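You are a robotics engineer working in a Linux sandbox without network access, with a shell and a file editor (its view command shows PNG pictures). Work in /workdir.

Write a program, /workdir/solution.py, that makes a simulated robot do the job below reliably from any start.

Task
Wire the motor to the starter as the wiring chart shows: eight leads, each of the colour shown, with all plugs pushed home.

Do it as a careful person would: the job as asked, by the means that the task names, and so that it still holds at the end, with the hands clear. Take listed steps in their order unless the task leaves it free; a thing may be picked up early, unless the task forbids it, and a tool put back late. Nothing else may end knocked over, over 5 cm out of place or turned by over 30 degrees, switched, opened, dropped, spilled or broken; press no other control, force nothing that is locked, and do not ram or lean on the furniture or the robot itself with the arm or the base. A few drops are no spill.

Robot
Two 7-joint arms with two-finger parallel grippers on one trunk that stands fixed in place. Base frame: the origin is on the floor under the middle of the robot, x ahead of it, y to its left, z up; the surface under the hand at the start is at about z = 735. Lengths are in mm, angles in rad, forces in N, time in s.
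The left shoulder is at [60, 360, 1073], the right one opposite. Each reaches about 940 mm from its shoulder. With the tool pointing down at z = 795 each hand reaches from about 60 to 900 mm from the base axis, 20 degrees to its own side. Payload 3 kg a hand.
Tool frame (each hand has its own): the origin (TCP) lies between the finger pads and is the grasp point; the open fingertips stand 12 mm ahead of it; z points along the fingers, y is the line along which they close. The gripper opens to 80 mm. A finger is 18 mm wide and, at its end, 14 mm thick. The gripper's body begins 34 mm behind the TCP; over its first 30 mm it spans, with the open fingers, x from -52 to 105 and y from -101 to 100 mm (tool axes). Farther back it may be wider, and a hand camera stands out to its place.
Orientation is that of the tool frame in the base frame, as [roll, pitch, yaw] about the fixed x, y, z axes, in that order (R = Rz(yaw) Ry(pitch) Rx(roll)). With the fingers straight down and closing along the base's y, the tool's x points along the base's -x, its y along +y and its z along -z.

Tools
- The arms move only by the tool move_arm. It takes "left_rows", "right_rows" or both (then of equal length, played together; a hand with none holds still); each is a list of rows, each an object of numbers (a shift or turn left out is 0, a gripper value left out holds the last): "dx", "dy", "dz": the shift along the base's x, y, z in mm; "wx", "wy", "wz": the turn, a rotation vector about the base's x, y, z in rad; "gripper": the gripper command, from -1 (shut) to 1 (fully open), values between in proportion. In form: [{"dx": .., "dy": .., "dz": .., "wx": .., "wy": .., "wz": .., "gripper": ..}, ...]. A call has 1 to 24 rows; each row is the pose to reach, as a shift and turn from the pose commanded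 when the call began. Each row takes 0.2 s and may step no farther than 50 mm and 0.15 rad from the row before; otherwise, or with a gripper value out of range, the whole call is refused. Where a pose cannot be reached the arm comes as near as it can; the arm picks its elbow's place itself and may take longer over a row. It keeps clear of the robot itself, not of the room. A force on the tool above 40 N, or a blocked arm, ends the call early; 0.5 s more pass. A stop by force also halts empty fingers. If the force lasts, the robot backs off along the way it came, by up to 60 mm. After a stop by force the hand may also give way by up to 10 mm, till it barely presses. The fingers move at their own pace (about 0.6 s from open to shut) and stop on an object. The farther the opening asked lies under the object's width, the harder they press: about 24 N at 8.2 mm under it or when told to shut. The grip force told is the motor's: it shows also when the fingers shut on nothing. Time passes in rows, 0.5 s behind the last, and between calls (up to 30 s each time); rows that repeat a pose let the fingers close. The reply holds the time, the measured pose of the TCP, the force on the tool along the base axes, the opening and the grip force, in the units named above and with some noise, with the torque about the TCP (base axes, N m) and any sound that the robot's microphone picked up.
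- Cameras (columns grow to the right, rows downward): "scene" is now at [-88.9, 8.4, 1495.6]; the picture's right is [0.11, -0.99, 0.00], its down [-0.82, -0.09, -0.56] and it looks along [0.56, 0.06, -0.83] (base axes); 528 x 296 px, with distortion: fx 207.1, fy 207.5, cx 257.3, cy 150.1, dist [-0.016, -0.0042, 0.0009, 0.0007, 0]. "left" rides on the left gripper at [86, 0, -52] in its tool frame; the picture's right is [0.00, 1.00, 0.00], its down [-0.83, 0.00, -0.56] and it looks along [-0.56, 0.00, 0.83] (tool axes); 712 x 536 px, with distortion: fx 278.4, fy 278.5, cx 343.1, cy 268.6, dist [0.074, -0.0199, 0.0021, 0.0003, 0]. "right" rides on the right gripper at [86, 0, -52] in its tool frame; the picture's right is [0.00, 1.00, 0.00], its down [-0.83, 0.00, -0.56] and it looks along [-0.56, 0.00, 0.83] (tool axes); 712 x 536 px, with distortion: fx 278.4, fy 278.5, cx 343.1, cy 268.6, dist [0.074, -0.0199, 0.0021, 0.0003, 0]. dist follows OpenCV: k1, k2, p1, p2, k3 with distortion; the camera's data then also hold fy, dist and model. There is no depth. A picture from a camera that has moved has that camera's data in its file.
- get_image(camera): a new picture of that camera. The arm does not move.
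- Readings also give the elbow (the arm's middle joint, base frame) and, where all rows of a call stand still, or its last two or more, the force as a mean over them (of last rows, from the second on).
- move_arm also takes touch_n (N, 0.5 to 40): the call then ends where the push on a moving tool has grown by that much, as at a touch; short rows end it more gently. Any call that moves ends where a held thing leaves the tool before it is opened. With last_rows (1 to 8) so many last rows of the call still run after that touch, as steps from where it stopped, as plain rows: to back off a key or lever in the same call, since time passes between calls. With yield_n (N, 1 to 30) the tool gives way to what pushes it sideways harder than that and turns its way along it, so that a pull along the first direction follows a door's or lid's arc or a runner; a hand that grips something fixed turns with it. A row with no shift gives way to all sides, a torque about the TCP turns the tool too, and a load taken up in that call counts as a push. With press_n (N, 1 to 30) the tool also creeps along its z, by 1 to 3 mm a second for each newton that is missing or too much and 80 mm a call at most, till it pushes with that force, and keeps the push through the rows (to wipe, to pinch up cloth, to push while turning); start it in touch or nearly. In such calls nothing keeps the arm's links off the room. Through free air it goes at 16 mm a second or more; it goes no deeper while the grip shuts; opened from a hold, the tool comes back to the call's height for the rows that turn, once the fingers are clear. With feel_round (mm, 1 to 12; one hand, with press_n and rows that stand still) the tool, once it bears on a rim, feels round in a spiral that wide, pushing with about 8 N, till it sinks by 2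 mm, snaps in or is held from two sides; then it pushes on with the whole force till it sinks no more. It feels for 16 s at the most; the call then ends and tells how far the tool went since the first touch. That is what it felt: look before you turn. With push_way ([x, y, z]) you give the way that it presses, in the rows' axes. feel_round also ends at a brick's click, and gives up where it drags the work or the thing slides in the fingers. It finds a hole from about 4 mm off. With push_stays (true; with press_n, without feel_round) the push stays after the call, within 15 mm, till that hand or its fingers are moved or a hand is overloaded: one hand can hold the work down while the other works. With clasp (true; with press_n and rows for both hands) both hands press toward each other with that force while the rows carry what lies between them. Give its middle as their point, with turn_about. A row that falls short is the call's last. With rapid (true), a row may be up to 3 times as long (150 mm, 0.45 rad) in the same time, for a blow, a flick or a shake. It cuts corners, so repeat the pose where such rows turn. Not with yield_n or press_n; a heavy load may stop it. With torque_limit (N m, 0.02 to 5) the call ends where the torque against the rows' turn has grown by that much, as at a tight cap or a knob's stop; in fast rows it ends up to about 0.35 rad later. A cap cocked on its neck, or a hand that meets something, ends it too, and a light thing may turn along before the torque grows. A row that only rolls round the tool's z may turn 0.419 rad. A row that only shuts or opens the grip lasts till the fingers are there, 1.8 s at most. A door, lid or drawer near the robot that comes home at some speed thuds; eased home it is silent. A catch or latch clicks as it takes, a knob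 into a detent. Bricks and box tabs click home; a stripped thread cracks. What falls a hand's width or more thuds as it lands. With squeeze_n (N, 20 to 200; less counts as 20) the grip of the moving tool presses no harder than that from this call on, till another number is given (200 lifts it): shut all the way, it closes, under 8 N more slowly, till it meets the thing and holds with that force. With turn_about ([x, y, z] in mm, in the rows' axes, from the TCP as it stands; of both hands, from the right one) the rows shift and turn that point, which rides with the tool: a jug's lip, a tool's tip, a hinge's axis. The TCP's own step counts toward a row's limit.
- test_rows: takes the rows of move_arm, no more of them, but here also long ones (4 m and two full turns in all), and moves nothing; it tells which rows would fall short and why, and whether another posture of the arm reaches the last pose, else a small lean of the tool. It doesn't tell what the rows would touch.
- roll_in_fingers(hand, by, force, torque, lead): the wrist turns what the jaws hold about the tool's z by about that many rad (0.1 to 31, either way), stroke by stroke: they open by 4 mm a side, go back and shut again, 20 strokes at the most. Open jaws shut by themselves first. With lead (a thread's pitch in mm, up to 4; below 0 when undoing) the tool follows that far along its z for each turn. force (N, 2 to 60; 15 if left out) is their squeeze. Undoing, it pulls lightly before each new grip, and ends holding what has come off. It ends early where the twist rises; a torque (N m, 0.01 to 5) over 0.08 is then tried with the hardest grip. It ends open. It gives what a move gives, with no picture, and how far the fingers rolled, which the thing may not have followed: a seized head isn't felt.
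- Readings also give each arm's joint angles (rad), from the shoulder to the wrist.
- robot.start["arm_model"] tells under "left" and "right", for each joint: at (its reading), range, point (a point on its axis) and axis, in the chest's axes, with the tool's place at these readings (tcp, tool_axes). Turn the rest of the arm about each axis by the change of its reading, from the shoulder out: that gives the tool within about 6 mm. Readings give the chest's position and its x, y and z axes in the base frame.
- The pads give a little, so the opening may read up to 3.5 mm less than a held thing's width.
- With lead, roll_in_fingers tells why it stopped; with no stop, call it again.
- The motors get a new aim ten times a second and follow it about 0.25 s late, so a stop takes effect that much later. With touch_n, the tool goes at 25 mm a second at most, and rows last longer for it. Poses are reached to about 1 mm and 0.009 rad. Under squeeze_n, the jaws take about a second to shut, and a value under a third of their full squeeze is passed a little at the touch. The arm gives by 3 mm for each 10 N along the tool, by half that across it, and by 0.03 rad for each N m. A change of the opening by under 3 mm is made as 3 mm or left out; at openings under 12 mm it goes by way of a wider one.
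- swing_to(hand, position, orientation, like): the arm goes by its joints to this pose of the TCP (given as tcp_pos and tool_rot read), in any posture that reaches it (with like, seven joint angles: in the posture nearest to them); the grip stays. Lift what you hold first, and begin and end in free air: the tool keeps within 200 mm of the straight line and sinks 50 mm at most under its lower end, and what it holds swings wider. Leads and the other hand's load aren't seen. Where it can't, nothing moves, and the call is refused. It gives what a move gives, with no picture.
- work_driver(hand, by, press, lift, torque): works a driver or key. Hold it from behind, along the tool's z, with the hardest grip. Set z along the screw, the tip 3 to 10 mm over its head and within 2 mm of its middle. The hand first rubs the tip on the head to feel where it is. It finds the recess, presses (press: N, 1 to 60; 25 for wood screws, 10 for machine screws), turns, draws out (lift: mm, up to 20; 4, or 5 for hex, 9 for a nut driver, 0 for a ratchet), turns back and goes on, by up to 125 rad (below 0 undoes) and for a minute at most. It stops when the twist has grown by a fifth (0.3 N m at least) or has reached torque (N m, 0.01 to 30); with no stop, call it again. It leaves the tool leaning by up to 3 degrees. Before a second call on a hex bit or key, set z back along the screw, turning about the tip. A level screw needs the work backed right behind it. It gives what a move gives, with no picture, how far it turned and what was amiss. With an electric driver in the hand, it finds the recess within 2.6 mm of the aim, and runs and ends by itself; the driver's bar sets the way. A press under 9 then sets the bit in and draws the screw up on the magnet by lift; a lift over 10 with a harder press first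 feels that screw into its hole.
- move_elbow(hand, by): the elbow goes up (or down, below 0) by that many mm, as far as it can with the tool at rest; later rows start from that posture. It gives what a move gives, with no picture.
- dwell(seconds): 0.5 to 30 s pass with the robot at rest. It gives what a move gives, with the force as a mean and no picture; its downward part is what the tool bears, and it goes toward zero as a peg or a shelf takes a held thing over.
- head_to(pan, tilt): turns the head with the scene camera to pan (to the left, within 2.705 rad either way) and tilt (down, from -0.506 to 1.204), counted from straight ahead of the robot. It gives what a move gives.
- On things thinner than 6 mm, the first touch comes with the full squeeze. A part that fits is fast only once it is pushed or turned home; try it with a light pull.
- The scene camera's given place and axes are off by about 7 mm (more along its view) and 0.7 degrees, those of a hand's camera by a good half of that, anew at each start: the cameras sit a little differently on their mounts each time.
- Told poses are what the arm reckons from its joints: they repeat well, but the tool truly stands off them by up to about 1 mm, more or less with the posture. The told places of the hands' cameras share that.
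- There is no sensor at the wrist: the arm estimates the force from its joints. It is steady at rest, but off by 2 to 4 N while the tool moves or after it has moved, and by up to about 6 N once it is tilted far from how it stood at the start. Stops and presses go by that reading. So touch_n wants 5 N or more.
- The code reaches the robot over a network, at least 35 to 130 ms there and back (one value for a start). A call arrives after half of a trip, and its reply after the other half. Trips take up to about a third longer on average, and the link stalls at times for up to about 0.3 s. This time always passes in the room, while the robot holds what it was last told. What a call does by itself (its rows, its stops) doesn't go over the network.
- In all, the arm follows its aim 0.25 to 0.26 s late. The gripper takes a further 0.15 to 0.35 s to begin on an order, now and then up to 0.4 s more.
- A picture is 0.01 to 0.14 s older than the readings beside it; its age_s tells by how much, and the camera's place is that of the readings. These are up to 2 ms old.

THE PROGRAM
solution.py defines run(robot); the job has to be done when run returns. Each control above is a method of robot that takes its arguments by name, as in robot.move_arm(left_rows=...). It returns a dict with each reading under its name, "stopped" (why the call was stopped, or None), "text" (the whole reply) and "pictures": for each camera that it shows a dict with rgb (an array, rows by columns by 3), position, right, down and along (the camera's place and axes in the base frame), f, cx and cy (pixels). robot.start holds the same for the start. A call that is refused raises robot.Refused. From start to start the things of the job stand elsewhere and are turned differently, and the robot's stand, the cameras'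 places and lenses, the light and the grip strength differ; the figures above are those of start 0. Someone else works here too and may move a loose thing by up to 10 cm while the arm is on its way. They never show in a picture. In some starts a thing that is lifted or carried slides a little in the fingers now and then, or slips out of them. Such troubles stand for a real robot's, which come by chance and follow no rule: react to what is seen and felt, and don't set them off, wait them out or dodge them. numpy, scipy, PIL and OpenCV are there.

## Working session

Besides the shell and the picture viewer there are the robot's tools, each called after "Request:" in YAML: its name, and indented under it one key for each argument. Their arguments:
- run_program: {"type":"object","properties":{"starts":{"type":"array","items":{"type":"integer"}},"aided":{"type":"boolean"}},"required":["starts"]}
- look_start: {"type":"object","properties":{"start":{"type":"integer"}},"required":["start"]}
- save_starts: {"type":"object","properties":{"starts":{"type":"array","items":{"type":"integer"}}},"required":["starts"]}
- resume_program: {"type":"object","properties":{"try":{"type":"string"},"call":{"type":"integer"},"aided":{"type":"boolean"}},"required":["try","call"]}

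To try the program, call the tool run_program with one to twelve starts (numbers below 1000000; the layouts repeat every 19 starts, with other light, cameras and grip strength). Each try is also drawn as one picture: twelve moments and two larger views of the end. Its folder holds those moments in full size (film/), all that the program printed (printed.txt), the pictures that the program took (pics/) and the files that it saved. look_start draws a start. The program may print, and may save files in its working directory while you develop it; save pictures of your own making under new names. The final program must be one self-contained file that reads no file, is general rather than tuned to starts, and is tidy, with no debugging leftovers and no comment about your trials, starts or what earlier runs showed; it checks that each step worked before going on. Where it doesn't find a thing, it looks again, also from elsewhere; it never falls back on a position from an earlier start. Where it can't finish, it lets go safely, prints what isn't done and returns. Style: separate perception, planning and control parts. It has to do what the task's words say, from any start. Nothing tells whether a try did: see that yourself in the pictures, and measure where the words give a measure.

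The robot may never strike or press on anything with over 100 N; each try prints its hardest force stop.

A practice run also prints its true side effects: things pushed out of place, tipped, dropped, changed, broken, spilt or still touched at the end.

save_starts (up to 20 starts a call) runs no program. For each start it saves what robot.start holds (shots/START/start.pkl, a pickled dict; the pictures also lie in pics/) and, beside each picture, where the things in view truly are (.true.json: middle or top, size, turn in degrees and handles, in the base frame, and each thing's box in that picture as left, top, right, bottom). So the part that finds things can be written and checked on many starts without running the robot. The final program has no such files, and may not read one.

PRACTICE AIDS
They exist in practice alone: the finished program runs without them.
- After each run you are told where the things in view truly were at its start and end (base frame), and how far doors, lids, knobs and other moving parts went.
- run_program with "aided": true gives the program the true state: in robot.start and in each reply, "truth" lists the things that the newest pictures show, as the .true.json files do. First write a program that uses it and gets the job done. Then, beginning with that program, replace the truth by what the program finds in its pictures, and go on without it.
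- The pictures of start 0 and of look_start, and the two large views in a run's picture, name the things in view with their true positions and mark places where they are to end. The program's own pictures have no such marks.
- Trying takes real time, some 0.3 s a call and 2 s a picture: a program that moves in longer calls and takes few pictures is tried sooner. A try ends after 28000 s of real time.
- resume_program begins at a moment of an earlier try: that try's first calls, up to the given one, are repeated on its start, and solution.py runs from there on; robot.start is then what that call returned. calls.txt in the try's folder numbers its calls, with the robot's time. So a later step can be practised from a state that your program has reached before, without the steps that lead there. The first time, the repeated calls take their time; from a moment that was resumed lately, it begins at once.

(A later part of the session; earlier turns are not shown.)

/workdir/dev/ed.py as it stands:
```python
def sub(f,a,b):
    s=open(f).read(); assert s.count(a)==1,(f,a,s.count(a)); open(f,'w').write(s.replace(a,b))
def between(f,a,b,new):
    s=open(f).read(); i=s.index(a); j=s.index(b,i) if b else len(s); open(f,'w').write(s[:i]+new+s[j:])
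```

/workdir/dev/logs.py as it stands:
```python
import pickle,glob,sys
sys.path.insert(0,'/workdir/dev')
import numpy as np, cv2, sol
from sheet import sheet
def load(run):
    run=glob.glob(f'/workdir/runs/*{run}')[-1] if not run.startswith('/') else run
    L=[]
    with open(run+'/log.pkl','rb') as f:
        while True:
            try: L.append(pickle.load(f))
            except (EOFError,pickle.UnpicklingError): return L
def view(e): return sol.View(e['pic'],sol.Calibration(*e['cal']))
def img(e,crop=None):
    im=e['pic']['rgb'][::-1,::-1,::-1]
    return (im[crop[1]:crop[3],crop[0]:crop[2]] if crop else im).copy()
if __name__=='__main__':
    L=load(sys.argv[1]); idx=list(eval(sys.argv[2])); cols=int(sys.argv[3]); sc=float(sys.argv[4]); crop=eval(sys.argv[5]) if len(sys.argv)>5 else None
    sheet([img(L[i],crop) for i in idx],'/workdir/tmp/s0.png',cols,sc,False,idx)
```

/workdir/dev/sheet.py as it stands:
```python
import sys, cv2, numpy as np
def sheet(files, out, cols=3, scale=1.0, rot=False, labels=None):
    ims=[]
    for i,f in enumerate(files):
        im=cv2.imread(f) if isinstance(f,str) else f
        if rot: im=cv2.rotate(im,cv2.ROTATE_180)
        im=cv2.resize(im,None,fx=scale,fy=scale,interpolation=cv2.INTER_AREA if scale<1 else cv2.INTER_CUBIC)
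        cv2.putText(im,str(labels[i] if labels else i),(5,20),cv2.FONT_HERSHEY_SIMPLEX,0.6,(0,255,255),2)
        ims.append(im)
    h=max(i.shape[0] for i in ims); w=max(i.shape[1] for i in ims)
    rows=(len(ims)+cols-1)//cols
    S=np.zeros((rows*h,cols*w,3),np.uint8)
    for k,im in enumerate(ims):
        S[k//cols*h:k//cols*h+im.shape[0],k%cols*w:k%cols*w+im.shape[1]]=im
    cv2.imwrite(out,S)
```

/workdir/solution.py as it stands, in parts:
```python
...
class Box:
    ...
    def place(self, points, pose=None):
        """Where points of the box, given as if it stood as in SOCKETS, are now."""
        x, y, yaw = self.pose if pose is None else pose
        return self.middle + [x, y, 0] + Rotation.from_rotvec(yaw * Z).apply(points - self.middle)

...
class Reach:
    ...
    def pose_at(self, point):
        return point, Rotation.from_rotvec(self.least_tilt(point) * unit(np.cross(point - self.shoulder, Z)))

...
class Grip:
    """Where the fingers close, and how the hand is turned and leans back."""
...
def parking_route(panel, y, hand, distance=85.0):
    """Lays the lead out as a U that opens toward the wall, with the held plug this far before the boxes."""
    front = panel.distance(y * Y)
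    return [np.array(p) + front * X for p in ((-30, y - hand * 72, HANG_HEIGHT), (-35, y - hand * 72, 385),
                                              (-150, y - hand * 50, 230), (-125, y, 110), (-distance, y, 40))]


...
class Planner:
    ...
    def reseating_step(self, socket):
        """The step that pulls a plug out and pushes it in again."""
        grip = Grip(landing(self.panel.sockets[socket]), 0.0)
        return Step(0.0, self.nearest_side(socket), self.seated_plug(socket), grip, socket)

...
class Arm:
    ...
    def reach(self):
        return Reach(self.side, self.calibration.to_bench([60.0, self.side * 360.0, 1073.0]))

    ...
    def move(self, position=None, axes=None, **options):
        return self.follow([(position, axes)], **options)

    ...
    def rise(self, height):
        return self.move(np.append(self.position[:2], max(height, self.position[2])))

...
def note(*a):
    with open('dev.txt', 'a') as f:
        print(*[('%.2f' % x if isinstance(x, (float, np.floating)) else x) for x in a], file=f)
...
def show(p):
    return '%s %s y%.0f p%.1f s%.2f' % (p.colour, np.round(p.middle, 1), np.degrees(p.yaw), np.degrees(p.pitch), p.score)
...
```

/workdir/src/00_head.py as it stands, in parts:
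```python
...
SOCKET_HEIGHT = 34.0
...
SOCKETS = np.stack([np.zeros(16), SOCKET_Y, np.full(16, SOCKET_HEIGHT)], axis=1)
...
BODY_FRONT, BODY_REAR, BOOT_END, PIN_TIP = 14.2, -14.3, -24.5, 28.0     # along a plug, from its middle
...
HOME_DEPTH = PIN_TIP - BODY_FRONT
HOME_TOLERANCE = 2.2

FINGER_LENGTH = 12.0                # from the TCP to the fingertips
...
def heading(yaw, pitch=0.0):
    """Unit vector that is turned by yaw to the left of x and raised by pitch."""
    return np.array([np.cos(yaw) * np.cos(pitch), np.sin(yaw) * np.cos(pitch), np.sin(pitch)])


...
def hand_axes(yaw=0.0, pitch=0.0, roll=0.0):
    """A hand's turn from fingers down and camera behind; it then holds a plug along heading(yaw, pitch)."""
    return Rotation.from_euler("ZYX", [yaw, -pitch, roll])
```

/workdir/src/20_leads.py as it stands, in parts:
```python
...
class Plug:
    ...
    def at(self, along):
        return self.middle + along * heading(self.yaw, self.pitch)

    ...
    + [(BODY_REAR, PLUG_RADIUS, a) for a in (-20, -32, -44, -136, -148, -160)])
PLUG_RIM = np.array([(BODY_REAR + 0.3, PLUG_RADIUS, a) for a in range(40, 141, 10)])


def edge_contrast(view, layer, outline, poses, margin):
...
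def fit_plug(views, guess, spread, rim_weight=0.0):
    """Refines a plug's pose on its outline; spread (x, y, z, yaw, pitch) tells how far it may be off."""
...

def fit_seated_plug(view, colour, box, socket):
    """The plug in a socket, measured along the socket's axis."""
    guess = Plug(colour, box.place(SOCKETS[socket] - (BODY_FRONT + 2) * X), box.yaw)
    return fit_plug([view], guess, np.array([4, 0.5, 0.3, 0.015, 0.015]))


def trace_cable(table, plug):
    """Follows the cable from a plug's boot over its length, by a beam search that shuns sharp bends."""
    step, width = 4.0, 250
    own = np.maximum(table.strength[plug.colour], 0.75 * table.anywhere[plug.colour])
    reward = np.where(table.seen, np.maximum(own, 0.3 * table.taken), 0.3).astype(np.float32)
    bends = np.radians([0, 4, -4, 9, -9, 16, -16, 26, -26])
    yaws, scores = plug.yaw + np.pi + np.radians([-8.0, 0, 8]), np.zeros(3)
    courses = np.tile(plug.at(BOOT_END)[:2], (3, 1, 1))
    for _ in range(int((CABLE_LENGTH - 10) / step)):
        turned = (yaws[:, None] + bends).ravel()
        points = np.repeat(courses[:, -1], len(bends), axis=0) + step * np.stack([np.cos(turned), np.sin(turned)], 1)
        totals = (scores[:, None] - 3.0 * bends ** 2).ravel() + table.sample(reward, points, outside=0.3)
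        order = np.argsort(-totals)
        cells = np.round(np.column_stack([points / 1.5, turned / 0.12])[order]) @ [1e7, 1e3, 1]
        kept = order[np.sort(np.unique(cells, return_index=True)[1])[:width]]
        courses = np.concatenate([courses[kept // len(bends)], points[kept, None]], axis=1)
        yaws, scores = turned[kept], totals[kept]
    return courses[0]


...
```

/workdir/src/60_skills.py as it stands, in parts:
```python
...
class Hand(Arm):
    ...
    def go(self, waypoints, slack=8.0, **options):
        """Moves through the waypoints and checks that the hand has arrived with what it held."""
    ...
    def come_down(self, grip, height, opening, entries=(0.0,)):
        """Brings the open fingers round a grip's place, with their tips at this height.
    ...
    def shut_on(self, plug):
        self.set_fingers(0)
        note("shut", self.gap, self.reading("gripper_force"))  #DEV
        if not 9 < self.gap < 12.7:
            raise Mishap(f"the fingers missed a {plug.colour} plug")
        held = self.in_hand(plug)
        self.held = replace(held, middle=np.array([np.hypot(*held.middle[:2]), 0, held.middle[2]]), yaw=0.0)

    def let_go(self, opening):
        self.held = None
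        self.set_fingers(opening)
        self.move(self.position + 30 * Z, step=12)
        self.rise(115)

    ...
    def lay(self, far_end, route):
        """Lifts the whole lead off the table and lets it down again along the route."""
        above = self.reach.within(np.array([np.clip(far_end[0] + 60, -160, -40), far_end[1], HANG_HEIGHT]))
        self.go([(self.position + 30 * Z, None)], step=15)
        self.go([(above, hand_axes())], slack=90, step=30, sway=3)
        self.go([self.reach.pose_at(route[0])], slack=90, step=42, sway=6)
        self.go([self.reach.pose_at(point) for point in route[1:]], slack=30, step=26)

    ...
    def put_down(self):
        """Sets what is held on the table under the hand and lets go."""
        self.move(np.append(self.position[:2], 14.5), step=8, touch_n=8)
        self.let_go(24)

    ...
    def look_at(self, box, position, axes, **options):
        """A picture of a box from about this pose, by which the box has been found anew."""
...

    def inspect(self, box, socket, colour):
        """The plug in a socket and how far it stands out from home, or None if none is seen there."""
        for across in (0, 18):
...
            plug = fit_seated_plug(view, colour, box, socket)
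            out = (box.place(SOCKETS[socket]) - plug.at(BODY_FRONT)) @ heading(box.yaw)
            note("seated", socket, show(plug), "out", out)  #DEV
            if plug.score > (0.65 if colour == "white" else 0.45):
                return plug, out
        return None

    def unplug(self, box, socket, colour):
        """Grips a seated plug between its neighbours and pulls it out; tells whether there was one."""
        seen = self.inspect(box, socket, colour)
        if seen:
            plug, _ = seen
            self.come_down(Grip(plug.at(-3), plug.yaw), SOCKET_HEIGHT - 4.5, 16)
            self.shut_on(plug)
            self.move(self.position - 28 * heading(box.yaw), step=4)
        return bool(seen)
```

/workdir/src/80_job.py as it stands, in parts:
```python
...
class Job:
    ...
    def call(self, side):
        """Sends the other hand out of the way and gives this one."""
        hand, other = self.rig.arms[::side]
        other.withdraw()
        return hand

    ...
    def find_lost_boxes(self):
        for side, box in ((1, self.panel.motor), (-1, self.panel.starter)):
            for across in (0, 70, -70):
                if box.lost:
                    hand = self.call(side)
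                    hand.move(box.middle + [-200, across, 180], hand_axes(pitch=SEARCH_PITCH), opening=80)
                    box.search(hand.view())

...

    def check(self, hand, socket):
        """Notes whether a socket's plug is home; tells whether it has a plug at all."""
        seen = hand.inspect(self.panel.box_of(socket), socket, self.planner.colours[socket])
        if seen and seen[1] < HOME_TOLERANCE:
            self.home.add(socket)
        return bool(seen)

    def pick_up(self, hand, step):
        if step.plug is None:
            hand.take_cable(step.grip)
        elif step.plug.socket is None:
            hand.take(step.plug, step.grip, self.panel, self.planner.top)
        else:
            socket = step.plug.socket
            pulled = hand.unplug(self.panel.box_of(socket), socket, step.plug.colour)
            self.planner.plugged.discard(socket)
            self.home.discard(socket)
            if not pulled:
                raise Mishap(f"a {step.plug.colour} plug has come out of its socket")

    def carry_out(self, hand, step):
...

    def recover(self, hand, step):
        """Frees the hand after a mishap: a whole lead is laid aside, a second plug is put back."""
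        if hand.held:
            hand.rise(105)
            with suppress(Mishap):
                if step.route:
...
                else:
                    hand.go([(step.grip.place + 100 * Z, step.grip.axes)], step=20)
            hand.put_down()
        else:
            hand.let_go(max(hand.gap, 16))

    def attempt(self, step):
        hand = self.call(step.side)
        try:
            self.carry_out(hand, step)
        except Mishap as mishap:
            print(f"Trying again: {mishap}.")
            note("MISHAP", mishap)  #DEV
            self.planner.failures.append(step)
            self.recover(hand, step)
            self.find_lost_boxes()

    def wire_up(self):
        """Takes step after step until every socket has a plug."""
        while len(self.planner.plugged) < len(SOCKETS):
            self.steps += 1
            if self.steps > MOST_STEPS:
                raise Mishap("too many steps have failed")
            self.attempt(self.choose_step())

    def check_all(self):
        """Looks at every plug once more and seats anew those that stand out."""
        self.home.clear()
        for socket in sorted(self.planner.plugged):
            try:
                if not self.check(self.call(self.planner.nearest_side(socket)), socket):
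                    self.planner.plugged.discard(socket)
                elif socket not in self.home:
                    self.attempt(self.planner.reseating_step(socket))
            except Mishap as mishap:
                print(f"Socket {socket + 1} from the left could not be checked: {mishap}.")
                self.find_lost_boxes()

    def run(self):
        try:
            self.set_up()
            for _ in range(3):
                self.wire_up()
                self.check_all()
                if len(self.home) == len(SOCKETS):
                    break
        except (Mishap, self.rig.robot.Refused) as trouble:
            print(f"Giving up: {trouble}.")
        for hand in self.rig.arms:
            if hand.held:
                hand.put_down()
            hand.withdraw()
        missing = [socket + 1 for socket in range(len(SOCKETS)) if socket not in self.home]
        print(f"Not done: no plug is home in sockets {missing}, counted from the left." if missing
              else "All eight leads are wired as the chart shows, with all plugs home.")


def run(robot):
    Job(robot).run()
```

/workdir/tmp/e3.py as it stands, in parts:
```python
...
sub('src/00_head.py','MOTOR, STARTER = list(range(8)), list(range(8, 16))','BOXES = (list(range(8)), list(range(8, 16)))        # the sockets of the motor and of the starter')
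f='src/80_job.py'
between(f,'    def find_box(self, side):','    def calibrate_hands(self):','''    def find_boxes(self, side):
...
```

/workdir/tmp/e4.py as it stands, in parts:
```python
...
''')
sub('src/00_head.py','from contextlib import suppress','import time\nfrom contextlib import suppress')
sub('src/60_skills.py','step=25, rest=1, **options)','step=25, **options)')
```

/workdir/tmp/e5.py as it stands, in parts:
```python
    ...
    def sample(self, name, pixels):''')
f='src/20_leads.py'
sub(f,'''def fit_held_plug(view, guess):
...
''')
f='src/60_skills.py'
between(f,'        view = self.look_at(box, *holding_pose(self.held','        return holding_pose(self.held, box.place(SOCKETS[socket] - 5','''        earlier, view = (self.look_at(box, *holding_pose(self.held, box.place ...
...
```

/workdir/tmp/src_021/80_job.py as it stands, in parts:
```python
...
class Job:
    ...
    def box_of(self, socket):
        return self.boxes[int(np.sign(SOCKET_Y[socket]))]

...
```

View /workdir/tmp/s0.png

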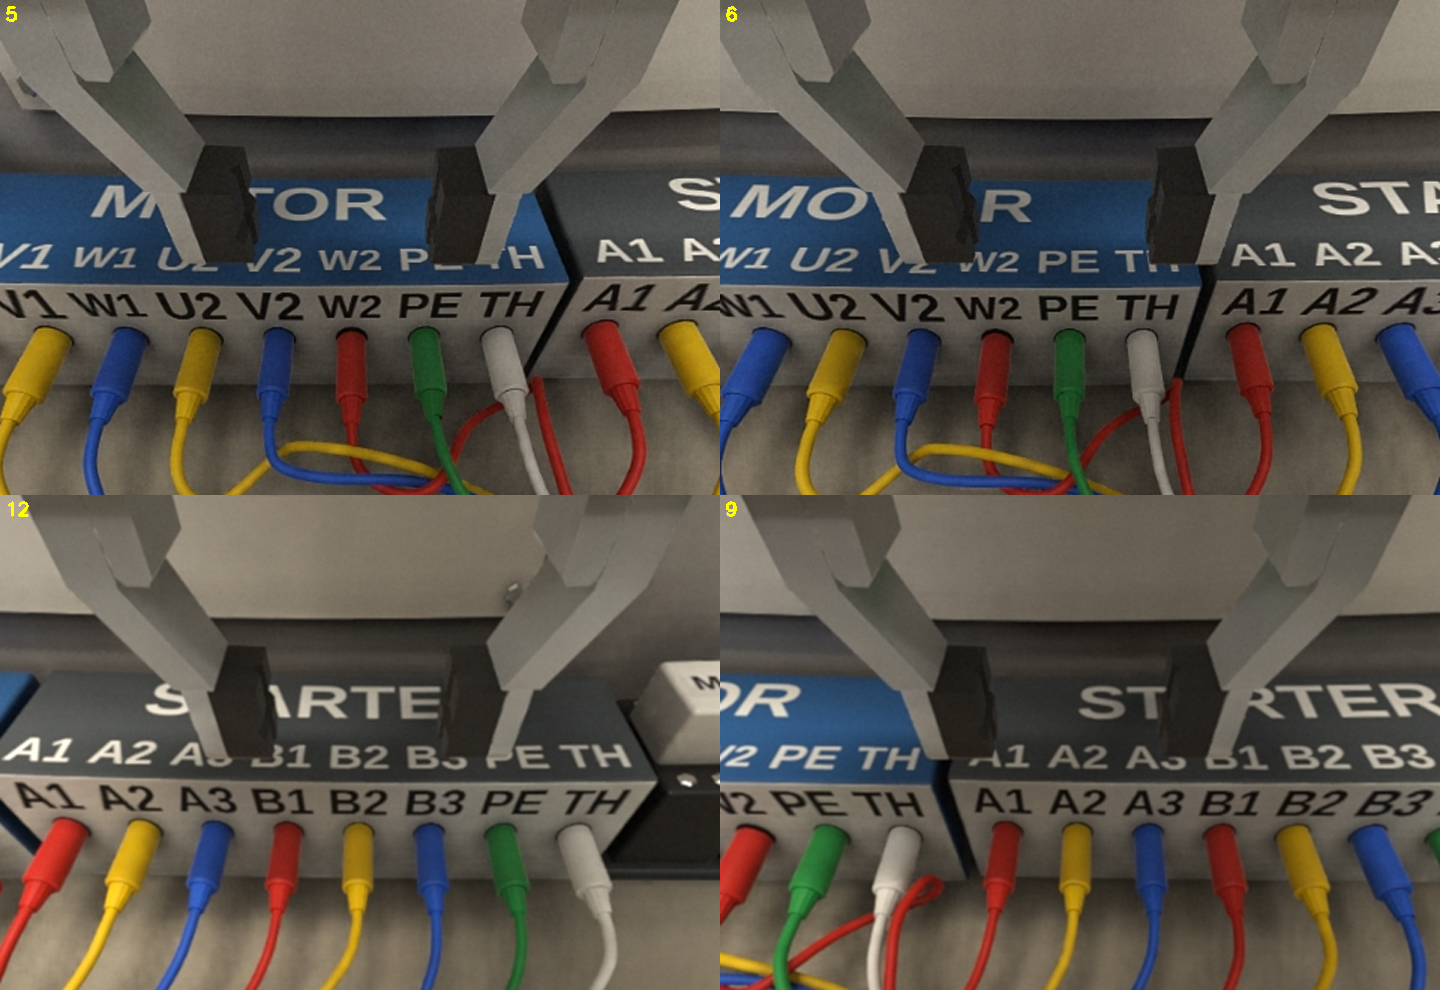

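```bash
cd /workdir && grep -l "pop" runs/021_*/dev.txt; cat > tmp/b12.py <<'E'
import re,glob,sys,numpy as np,collections
np.set_printoptions(precision=2,suppress=True,linewidth=200)
D=collections.defaultdict(list)
for d in sorted(glob.glob(f'runs/{sys.argv[1]}_start*')):
    S=[l.split() for l in open(d+'/dev.txt') if l.startswith('seated')]
    first={}; row=[]
    for s in S:
        D[s[2]].append(float(s[-1])); first.setdefault(s[1],[]).append(float(s[-1]))
    if S: print(d[9:].ljust(9),' '.join('%5.1f'%first.get(str(k),[9])[-1] for k in range(16)),'| grew',[(k,round(v[-1]-v[0],1)) for k,v in first.items() if abs(v[-1]-v[0])>.5])
for c,v in D.items(): print(c,len(v),np.percentile(v,[0,5,50,95,100]))
E
python3 tmp/b12.py 021
```

```text
runs/021_start7/dev.txt
start10     0.1  -0.2   0.2  -0.2   0.4  -0.2   0.0   0.8  -0.6  -0.9  -0.2  -0.5  -0.6  -0.1  -0.2   0.6 | grew [('14', -0.6)]
start12    -0.1  -0.4   0.2  -0.0   0.3   0.2   0.3   0.8   0.1   0.0   0.2   0.2  -0.4   0.1   0.5   1.0 | grew []
start13     0.3   0.1   0.5   0.1   0.4   0.4   0.2   1.0  -0.1  -0.2   0.2   0.1   0.0   0.1  -0.2   0.7 | grew []
start14    -0.3  -0.6  -0.0  -0.5  -0.1  -0.2  -0.3   1.4  -0.3  -0.4  -0.0  -0.0  -0.5   0.1   0.0   1.2 | grew []
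start15    -0.2  -0.6  -0.1  -0.7  -0.2   0.9  -0.4   0.9  -0.1  -0.5   0.2  -0.0  -0.6   0.0  -0.1   0.8 | grew [('5', 1.1)]
start16     0.4  -0.1   0.2  -0.2   0.2   0.2   0.3   0.9   0.1  -0.1  -0.1  -0.1  -0.6  -0.2  -0.3   0.7 | grew [('14', -0.5), ('6', 0.5)]
start17    -0.6   1.1   0.0  -0.6   0.0  -0.2  -0.3   0.8   0.3   0.3   0.6   0.1   0.0   0.3   0.4   1.2 | grew []
start18    -0.0  -0.5  -0.1  -0.6  -0.1  -0.1  -0.1   0.9  -0.2  -0.7  -0.2  -0.3  -0.5  -0.0  -0.3   0.9 | grew []
start2      0.3  -0.2   0.4  -0.1   0.5   0.1   0.4   1.0  -0.2  -0.3   0.3  -0.1  -0.0   0.1   0.1   1.2 | grew []
start7      0.1  -0.3   0.0  -0.4   0.1  -0.1  -0.0   1.0  -0.2  -0.3  -0.0   0.1  -0.1   0.0   0.2   0.7 | grew []
start8      0.1  -0.2   0.1  -0.4   0.1   0.3  -0.0   1.0  -0.0  -0.4  -0.1  -0.1  -0.7   0.1  -0.1   0.9 | grew []
blue 88 [-0.23 -0.19  0.08  0.44  0.63]
red 90 [-0.59 -0.39 -0.04  0.33  0.9 ]
yellow 88 [-0.9  -0.68 -0.35  0.12  1.1 ]
white 44 [0.38 0.46 0.83 1.23 1.41]
green 44 [-0.47 -0.35 -0.06  0.44  0.53]
```

```bash
cd /workdir && python3 - <<'E'
import sys; sys.path.insert(0,'dev')
from logs import *
L=load('021_start17')
print([(t['name'][0],*map(int,t['centre']),int(t['yaw']),t['tilt']) for t in L[-15]['truth'] if t['name'].endswith('plug')])
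sheet([img(L[i],(180,100,560,330)) for i in (-15,-14)],'tmp/s0.png',2,2,False,[1,2])
E
grep -n "^seated 1 " runs/021_start17/dev.txt; n=$(grep -n "^seated 1 " runs/021_start17/dev.txt | head -1 | cut -d: -f1); sed -n "$((n-30)),${n}p" runs/021_start17/dev.txt | grep -v "^move" | cut -c1-150; grep -n pop runs/021_start7/dev.txt | cut -c1-220
```

```text
[('r', 609, 221, 769, 91, 90), ('r', 612, -31, 769, 90, 90), ('y', 611, 131, 769, 91, 90), ('y', 611, -151, 769, 89, 90), ('b', 611, 161, 769, 91, 90), ('b', 611, -91, 769, 89, 90), ('y', 608, 191, 769, 92, 90), ('y', 612, -61, 769, 90, 90), ('b', 612, 101, 769, 91, 90), ('b', 610, -181, 769, 89, 90)]
247:seated 1 yellow [-16.5 202.2  34. ] y-0 p0.1 s0.66 out 1.10
973:seated 1 yellow [-15.4 200.4  34.1] y1 p0.1 s0.65 out 1.10
box 0 [-0.7 -0.3] 0.04
held yellow [ 2.5  0.  -7.9] y0 p-4.8 s0.72 | firm yellow [ 0.7 -0.1 -6.4] y0 p-10.1 s1.02
probe 3.45 [ 1.1 -1.2  0.2] [ 8.6 -0.3 -0.9]
feel 7.64 [12.8 -0.2 -3. ]
push 10.54 [-0.3 -0.5  0.9] 
push 10.52 [-10.2   0.2   0.5]  0.00
push 10.52 [-21.9   0.7   5. ]  0.00
push 10.99 [-23.8   1.3   5. ]  0.00
push 11.00 [-23.5   1.    5. ]  0.00
push 11.87 [-19.4   1.8   2.4]  2.00
push 14.19 [-17.4   1.8   0.7]  2.00
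push 14.38 [-24.    2.2   3. ] heard: snap 0.00
PIC 49 left t 281.80
box 0 [-1.1  0.1] 0.06
seated 1 yellow [-16.5 202.2  34. ] y-0 p0.1 s0.66 out 1.10
724:move ['left_rows'] [array([-42.5, -21.7,  41.1])]  heard: snapheard: pop {} 821.80
```

View /workdir/tmp/s0.png

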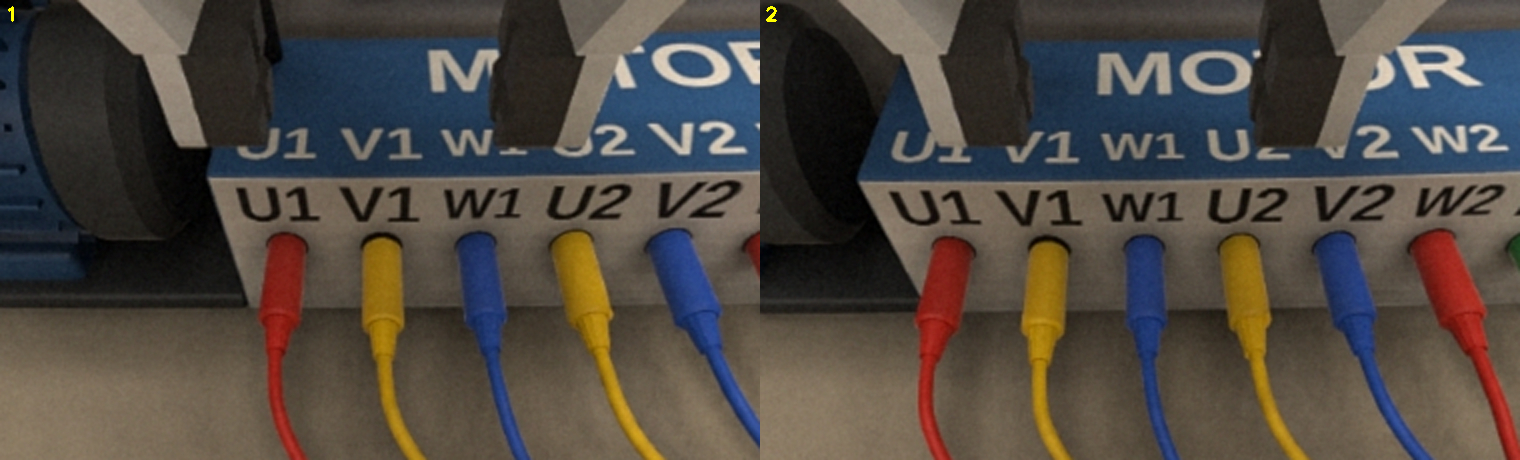

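```bash
cd /workdir && sed -n 706,728p runs/021_start7/dev.txt | sed 's/array//g; s/np.int64//g' | cut -c1-170; sed -n 735,748p runs/021_start10/dev.txt | sed 's/array//g' | cut -c1-170;  sed -n 665,688p runs/021_start12/dev.txt | grep -v "^move" | sed 's/array//g; s/np.int64//g' | cut -c1-170
```

```text
PIC 158 left t 804.60
PIC 159 right t 804.60
move ['left_rows', 'right_rows'] [([-190.1,   89.7,  244.8]), ([-190.4, -210.3,  245. ])]  0 {} 807.60
PIC 160 left t 807.60
PIC 161 right t 807.60
SURVEY [(1), (2), (3), (4), (5), (6), (8), (9), (10), (11), (12), (13), (14)] [('red', 1, 0.0), ('white', 2, 0.0)]
STEP 1 red [-14.2 -22.   34. ] y0 p0.0 s1.00 -> 0 [([-80., 232., 140.])] cost 8.25
move ['right_rows'] [([-190.4, -210.4,  244.9])]  0 {} 809.90
move ['right_rows'] [([-242.4, -540.3,  325.3])]  0 {} 812.30
move ['left_rows'] [([-34.2, -20.6, 115. ])]  0 {} 815.10
PIC 162 left t 815.10
box 8 [1.4 0.6] -0.52
seated 8 red [-11.5 -21.3  34. ] y-1 p0.2 s0.73 out -0.28
move ['left_rows'] [([-14.5, -21.1,  61.5])]  0 {} 816.60
move ['left_rows'] [([-14. , -21.3,  41.2])]  0 {'touch_n': 8} 818.00
down 0.00 [ 0.6 -0.  -0.3]
move ['left_rows'] [([-14.3, -22.2,  41.2])]  0 {} 819.60
shut 10.90 24.90
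move ['left_rows'] [([-42.5, -21.7,  41.1])]  heard: snapheard: pop {} 821.80
move ['left_rows'] [([-42.5, -21.1,  71.6])]  0 {} 823.00
move ['left_rows'] [([-140.1,  196.3,  449.6])]  0 {} 827.00
move ['left_rows'] [([-152.1,   26.9,  449.9])]  0 {} 829.60
move ['left_rows'] [([-79.6, 232.5, 139.8])]  0 {} 833.60
close yellow [ -80.9 -566.9    6.7] y-0 p-3.5 s0.66 crowd 0.00 back 3.00 lean 0.00
move ['right_rows'] [([ -83.9, -566.8,   33.9])]  0 {} 853.40
move ['right_rows'] [([ -83.8, -567. ,   14.5])]  0 {'touch_n': 8} 854.90
down 0.00 [ 0.1 -0.1  0.2]
move ['right_rows'] [([ -83.7, -567. ,   14.5])]  0 {} 856.60
shut 10.90 36.70
move ['right_rows'] [([ -84.2, -567.2,   44.4])]  0 {} 857.60
move ['right_rows'] [([ -44.8, -487.8,  450.2])]  0 {} 861.50
move ['right_rows'] [([-141.1,    3.9,  450.2])]  0 {} 865.50
move ['right_rows'] [([-141.3,    4.7,  449.1])]  0 {} 866.30
MISHAP the right hand did not get where it was sent
move ['right_rows'] [([-141.2,    4.6,  449.2])]  0 {} 867.20
move ['right_rows'] [([-141.2,    4.7,  449.1])]  0 {} 868.00
move ['right_rows'] [([-140.9,    4.9,  258.6])]  0 {'touch_n': 8} 878.10
PIC 144 left t 758.50
PIC 145 right t 758.50
SURVEY [(0), (2), (3), (5), (6), (7), (8), (10), (11), (12), (14), (15)] [('yellow', 2, 0.0), ('blue', 2, 5.0)]
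STEP 1 yellow [-75.  352.5   6. ] y-7 p0.0 s1.16 -> 9 [([-80., -52., 140.])] cost 2.64
PIC 146 left t 765.70
PIC 147 left t 766.80
close yellow [-78.8 353.8   6. ] y-7 p-0.0 s0.61 crowd 0.14 back 3.00 lean 0.00
down 0.00 [0.5 0.2 6.8]
down [-49.6   6.1  -0. ] [-49.6   5.5   1.1]
MISHAP something is in the fingers' way
```

```bash
cd /workdir && cat > tmp/e6.py <<'E'
import sys; sys.path.insert(0,'dev')
from ed import *
sub('src/00_head.py','HOME_TOLERANCE = 2.2\n','SNUG, HOME_TOLERANCE = 0.6, 1.2     # a plug that stands out more is pressed in again; is not home\n')
f='src/20_leads.py'
between(f,'def fit_seated_plug(','def trace_cable(','''def fit_seated_plug(view, colour, box, socket):
    """The plug in a socket and how far it stands out from home, or None if none is seen there."""
    home = Plug(colour, box.place(SOCKETS[socket] - BODY_FRONT * X), box.yaw)
    plug = fit_plug([view], replace(home, middle=home.at(-2)), np.array([4, 0.5, 0.3, 0.015, 0.015]))
    out = (home.middle - plug.middle) @ heading(box.yaw) - OUTLINE_BIAS.get(colour, 0.0)
    note("seated", socket, show(plug), "out", out)  #DEV
    return (plug, out) if plug.score > (0.65 if colour == "white" else 0.45) else None


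''')
sub(f,'''for a in range(40, 141, 10)])
''','''for a in range(40, 141, 10)])
OUTLINE_BIAS = {"yellow": -0.35, "white": 0.85}                   # how much farther out a seated plug looks
''')
f='src/60_skills.py'
between(f,'    def inspect(self',None,'''    def inspect(self, box, socket, colour):
        """The plug in a socket and how far it stands out from home, or None if none is seen there."""
        for across in (0, 18):
            view = self.look_at(box, box.place(SOCKETS[socket] + [-35, across, 81]), hand_axes(box.yaw), opening=40)
            if seen := fit_seated_plug(view, colour, box, socket):
                return seen
        return None

    def take_seated(self, plug):
        """Grips a seated plug between its neighbours."""
        self.come_down(Grip(plug.at(-3), plug.yaw), SOCKET_HEIGHT - 4.5, 16)
        self.shut_on(plug)

    def press_home(self, plug, out):
        """Pushes in a plug that stands out by this much."""
        self.take_seated(plug)
        self.move(self.position + (out + 4) * heading(plug.yaw), step=1.5, touch_n=24)
        note("press", out, self.force, self.rig.sounds[-20:])  #DEV
        self.let_go(16)

    def unplug(self, box, socket, colour):
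        """Pulls a plug out of its socket; tells whether there was one."""
        seen = self.inspect(box, socket, colour)
        if seen:
            self.take_seated(seen[0])
            self.move(self.position - 28 * heading(box.yaw), step=4)
        return bool(seen)
''')
sub(f,'''        self.go([(self.position + 30 * Z, None)], step=15)
        self.go([(above, hand_axes())], slack=90, step=30, sway=3)
        self.go([self.reach.pose_at(route[0])], slack=90, step=42, sway=6)
''','''        self.go([(self.position + 30 * Z, None)], slack=40, step=15)
        self.go([(above, hand_axes())], slack=90, step=30, sway=3)
        self.go([self.reach.pose_at(route[0])], slack=170, step=42, sway=6)
''')
f='src/80_job.py'
between(f,'    def check(self, hand, socket):','    def pick_up(','''    def check(self, hand, socket):
        """Presses a socket's plug in if it stands out and notes whether it is home; tells if there is one."""
        box, colour = self.panel.box_of(socket), self.planner.colours[socket]
        seen = hand.inspect(box, socket, colour)
        if seen and seen[1] > SNUG:
            hand.press_home(*seen)
            seen = hand.inspect(box, socket, colour)
        if seen and seen[1] < HOME_TOLERANCE:
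            self.home.add(socket)
        return bool(seen)

''')
between(f,'    def recover(self','    def wire_up(self):','''    def recover(self, hand, step):
        """Frees the hand after a mishap: a whole lead is laid aside, a second plug is put back."""
        if hand.held and step.socket not in self.planner.plugged:
            hand.rise(105)
            with suppress(Mishap):
                if step.route:
                    hand.lay(hand.position - 120 * X, parking_route(self.panel, hand.side * 450.0, hand.side))
                else:
                    hand.go([(step.grip.place + 100 * Z, step.grip.axes)], step=20)
            hand.put_down()
        else:
            hand.let_go(max(hand.gap, 16))
        self.find_lost_boxes()

    def attempt(self, step):
        hand = self.call(step.side)
        try:
            self.carry_out(hand, step)
        except Mishap as mishap:
            print(f"Trying again: {mishap}.")
            note("MISHAP", mishap)  #DEV
            self.planner.failures.append(step)
            self.recover(hand, step)

''')
between(f,'        for socket in sorted(self.planner.plugged):','    def run(self):','''        for socket in sorted(self.planner.plugged):
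            step = self.planner.reseating_step(socket)
            hand = self.call(step.side)
            try:
                if not self.check(hand, socket):
                    self.planner.plugged.discard(socket)
                elif socket not in self.home:
                    self.attempt(step)
            except Mishap as mishap:
                print(f"Socket {socket + 1} from the left could not be checked: {mishap}.")
                self.recover(hand, step)

''')
E
python3 tmp/e6.py; python3 dev/build.py; python3 -m pyflakes solution.py 2>&1 | head; cat dev/mkexp.py
```

```text
python3.13: No module named pyflakes
"""usage: mkexp.py RUN body.py : builds an experiment with the calibration of an earlier run embedded"""
import sys,pickle,subprocess
import numpy as np
cal={}
with open(f'/workdir/runs/{sys.argv[1]}/log.pkl','rb') as f:
    try:
        while True:
            r=pickle.load(f); cal[r['arm']]=[np.asarray(c).tolist() for c in r['cal']]
    except EOFError: pass
src=f'''
CAL={cal!r}
def make_rig(robot):
    rig=Rig(robot)
    for a in rig.arms: a.calibration=Calibration(*map(np.array,CAL[a.name]))
    return rig
def truth_near(arm, p):
    r=arm.rig.robot.get_image(camera=arm.name)
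    keep(arm,r)
    t=[q for q in (r.get('truth') or []) if q['name'].endswith('plug')]
    if not t: return None
    q=min(t,key=lambda q:np.linalg.norm(arm.calibration.to_bench(q['centre'])-p))
    return arm.calibration.to_bench(q['centre']).round(1), q.get('yaw'), q.get('tilt')
def st(tag,arm):
    print(tag, arm.position.round(1), 'F', arm.force.round(1), 'M', np.round(arm.reading('moment'),2).tolist(), 'ypr', np.degrees(arm.axes.as_euler('ZYX')).round(1), 'gap', arm.gap, arm.rig.sounds, (arm.rig.readings.get('stopped') or '')[:20])
'''+open(sys.argv[2]).read()
open('/workdir/tmp/_exp.py','w').write(src)
subprocess.run(['python3','/workdir/dev/build.py','/workdir/tmp/_exp.py'])
```

```bash
cd /workdir && python3 - <<'E'
import sys; sys.path.insert(0,'dev')
from ed import *
sub('src/80_job.py','''            hand.put_down()
        else:
            hand.let_go(max''','''            hand.put_down()
        elif step.plug is None:
            hand.put_down()
        else:
            hand.let_go(max''')
E
python3 dev/build.py; cat > dev/lint.py <<'E'
import ast,sys,builtins,re
src=open('/workdir/dev/sol.py').read(); t=ast.parse(src)
defined=set(dir(builtins)); 
for n in ast.walk(t):
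    if isinstance(n,(ast.FunctionDef,ast.ClassDef)): defined.add(n.name)
    elif isinstance(n,ast.Name) and isinstance(n.ctx,ast.Store): defined.add(n.id)
    elif isinstance(n,ast.arg): defined.add(n.arg)
    elif isinstance(n,ast.alias): defined.add((n.asname or n.name).split('.')[0])
    elif isinstance(n,ast.ExceptHandler) and n.name: defined.add(n.name)
print('undefined',{n.id for n in ast.walk(t) if isinstance(n,ast.Name) and n.id not in defined})
print('once',[w for w in defined-set(dir(builtins)) if len(re.findall(r'\b'+w+r'\b',src))<2])
print('long',[(i+1,len(l)) for i,l in enumerate(src.splitlines()) if len(l)>120])
E
python3 dev/lint.py
```

```text
undefined set()
once []
long [(423, 123), (863, 121), (904, 121), (1357, 121)]
```

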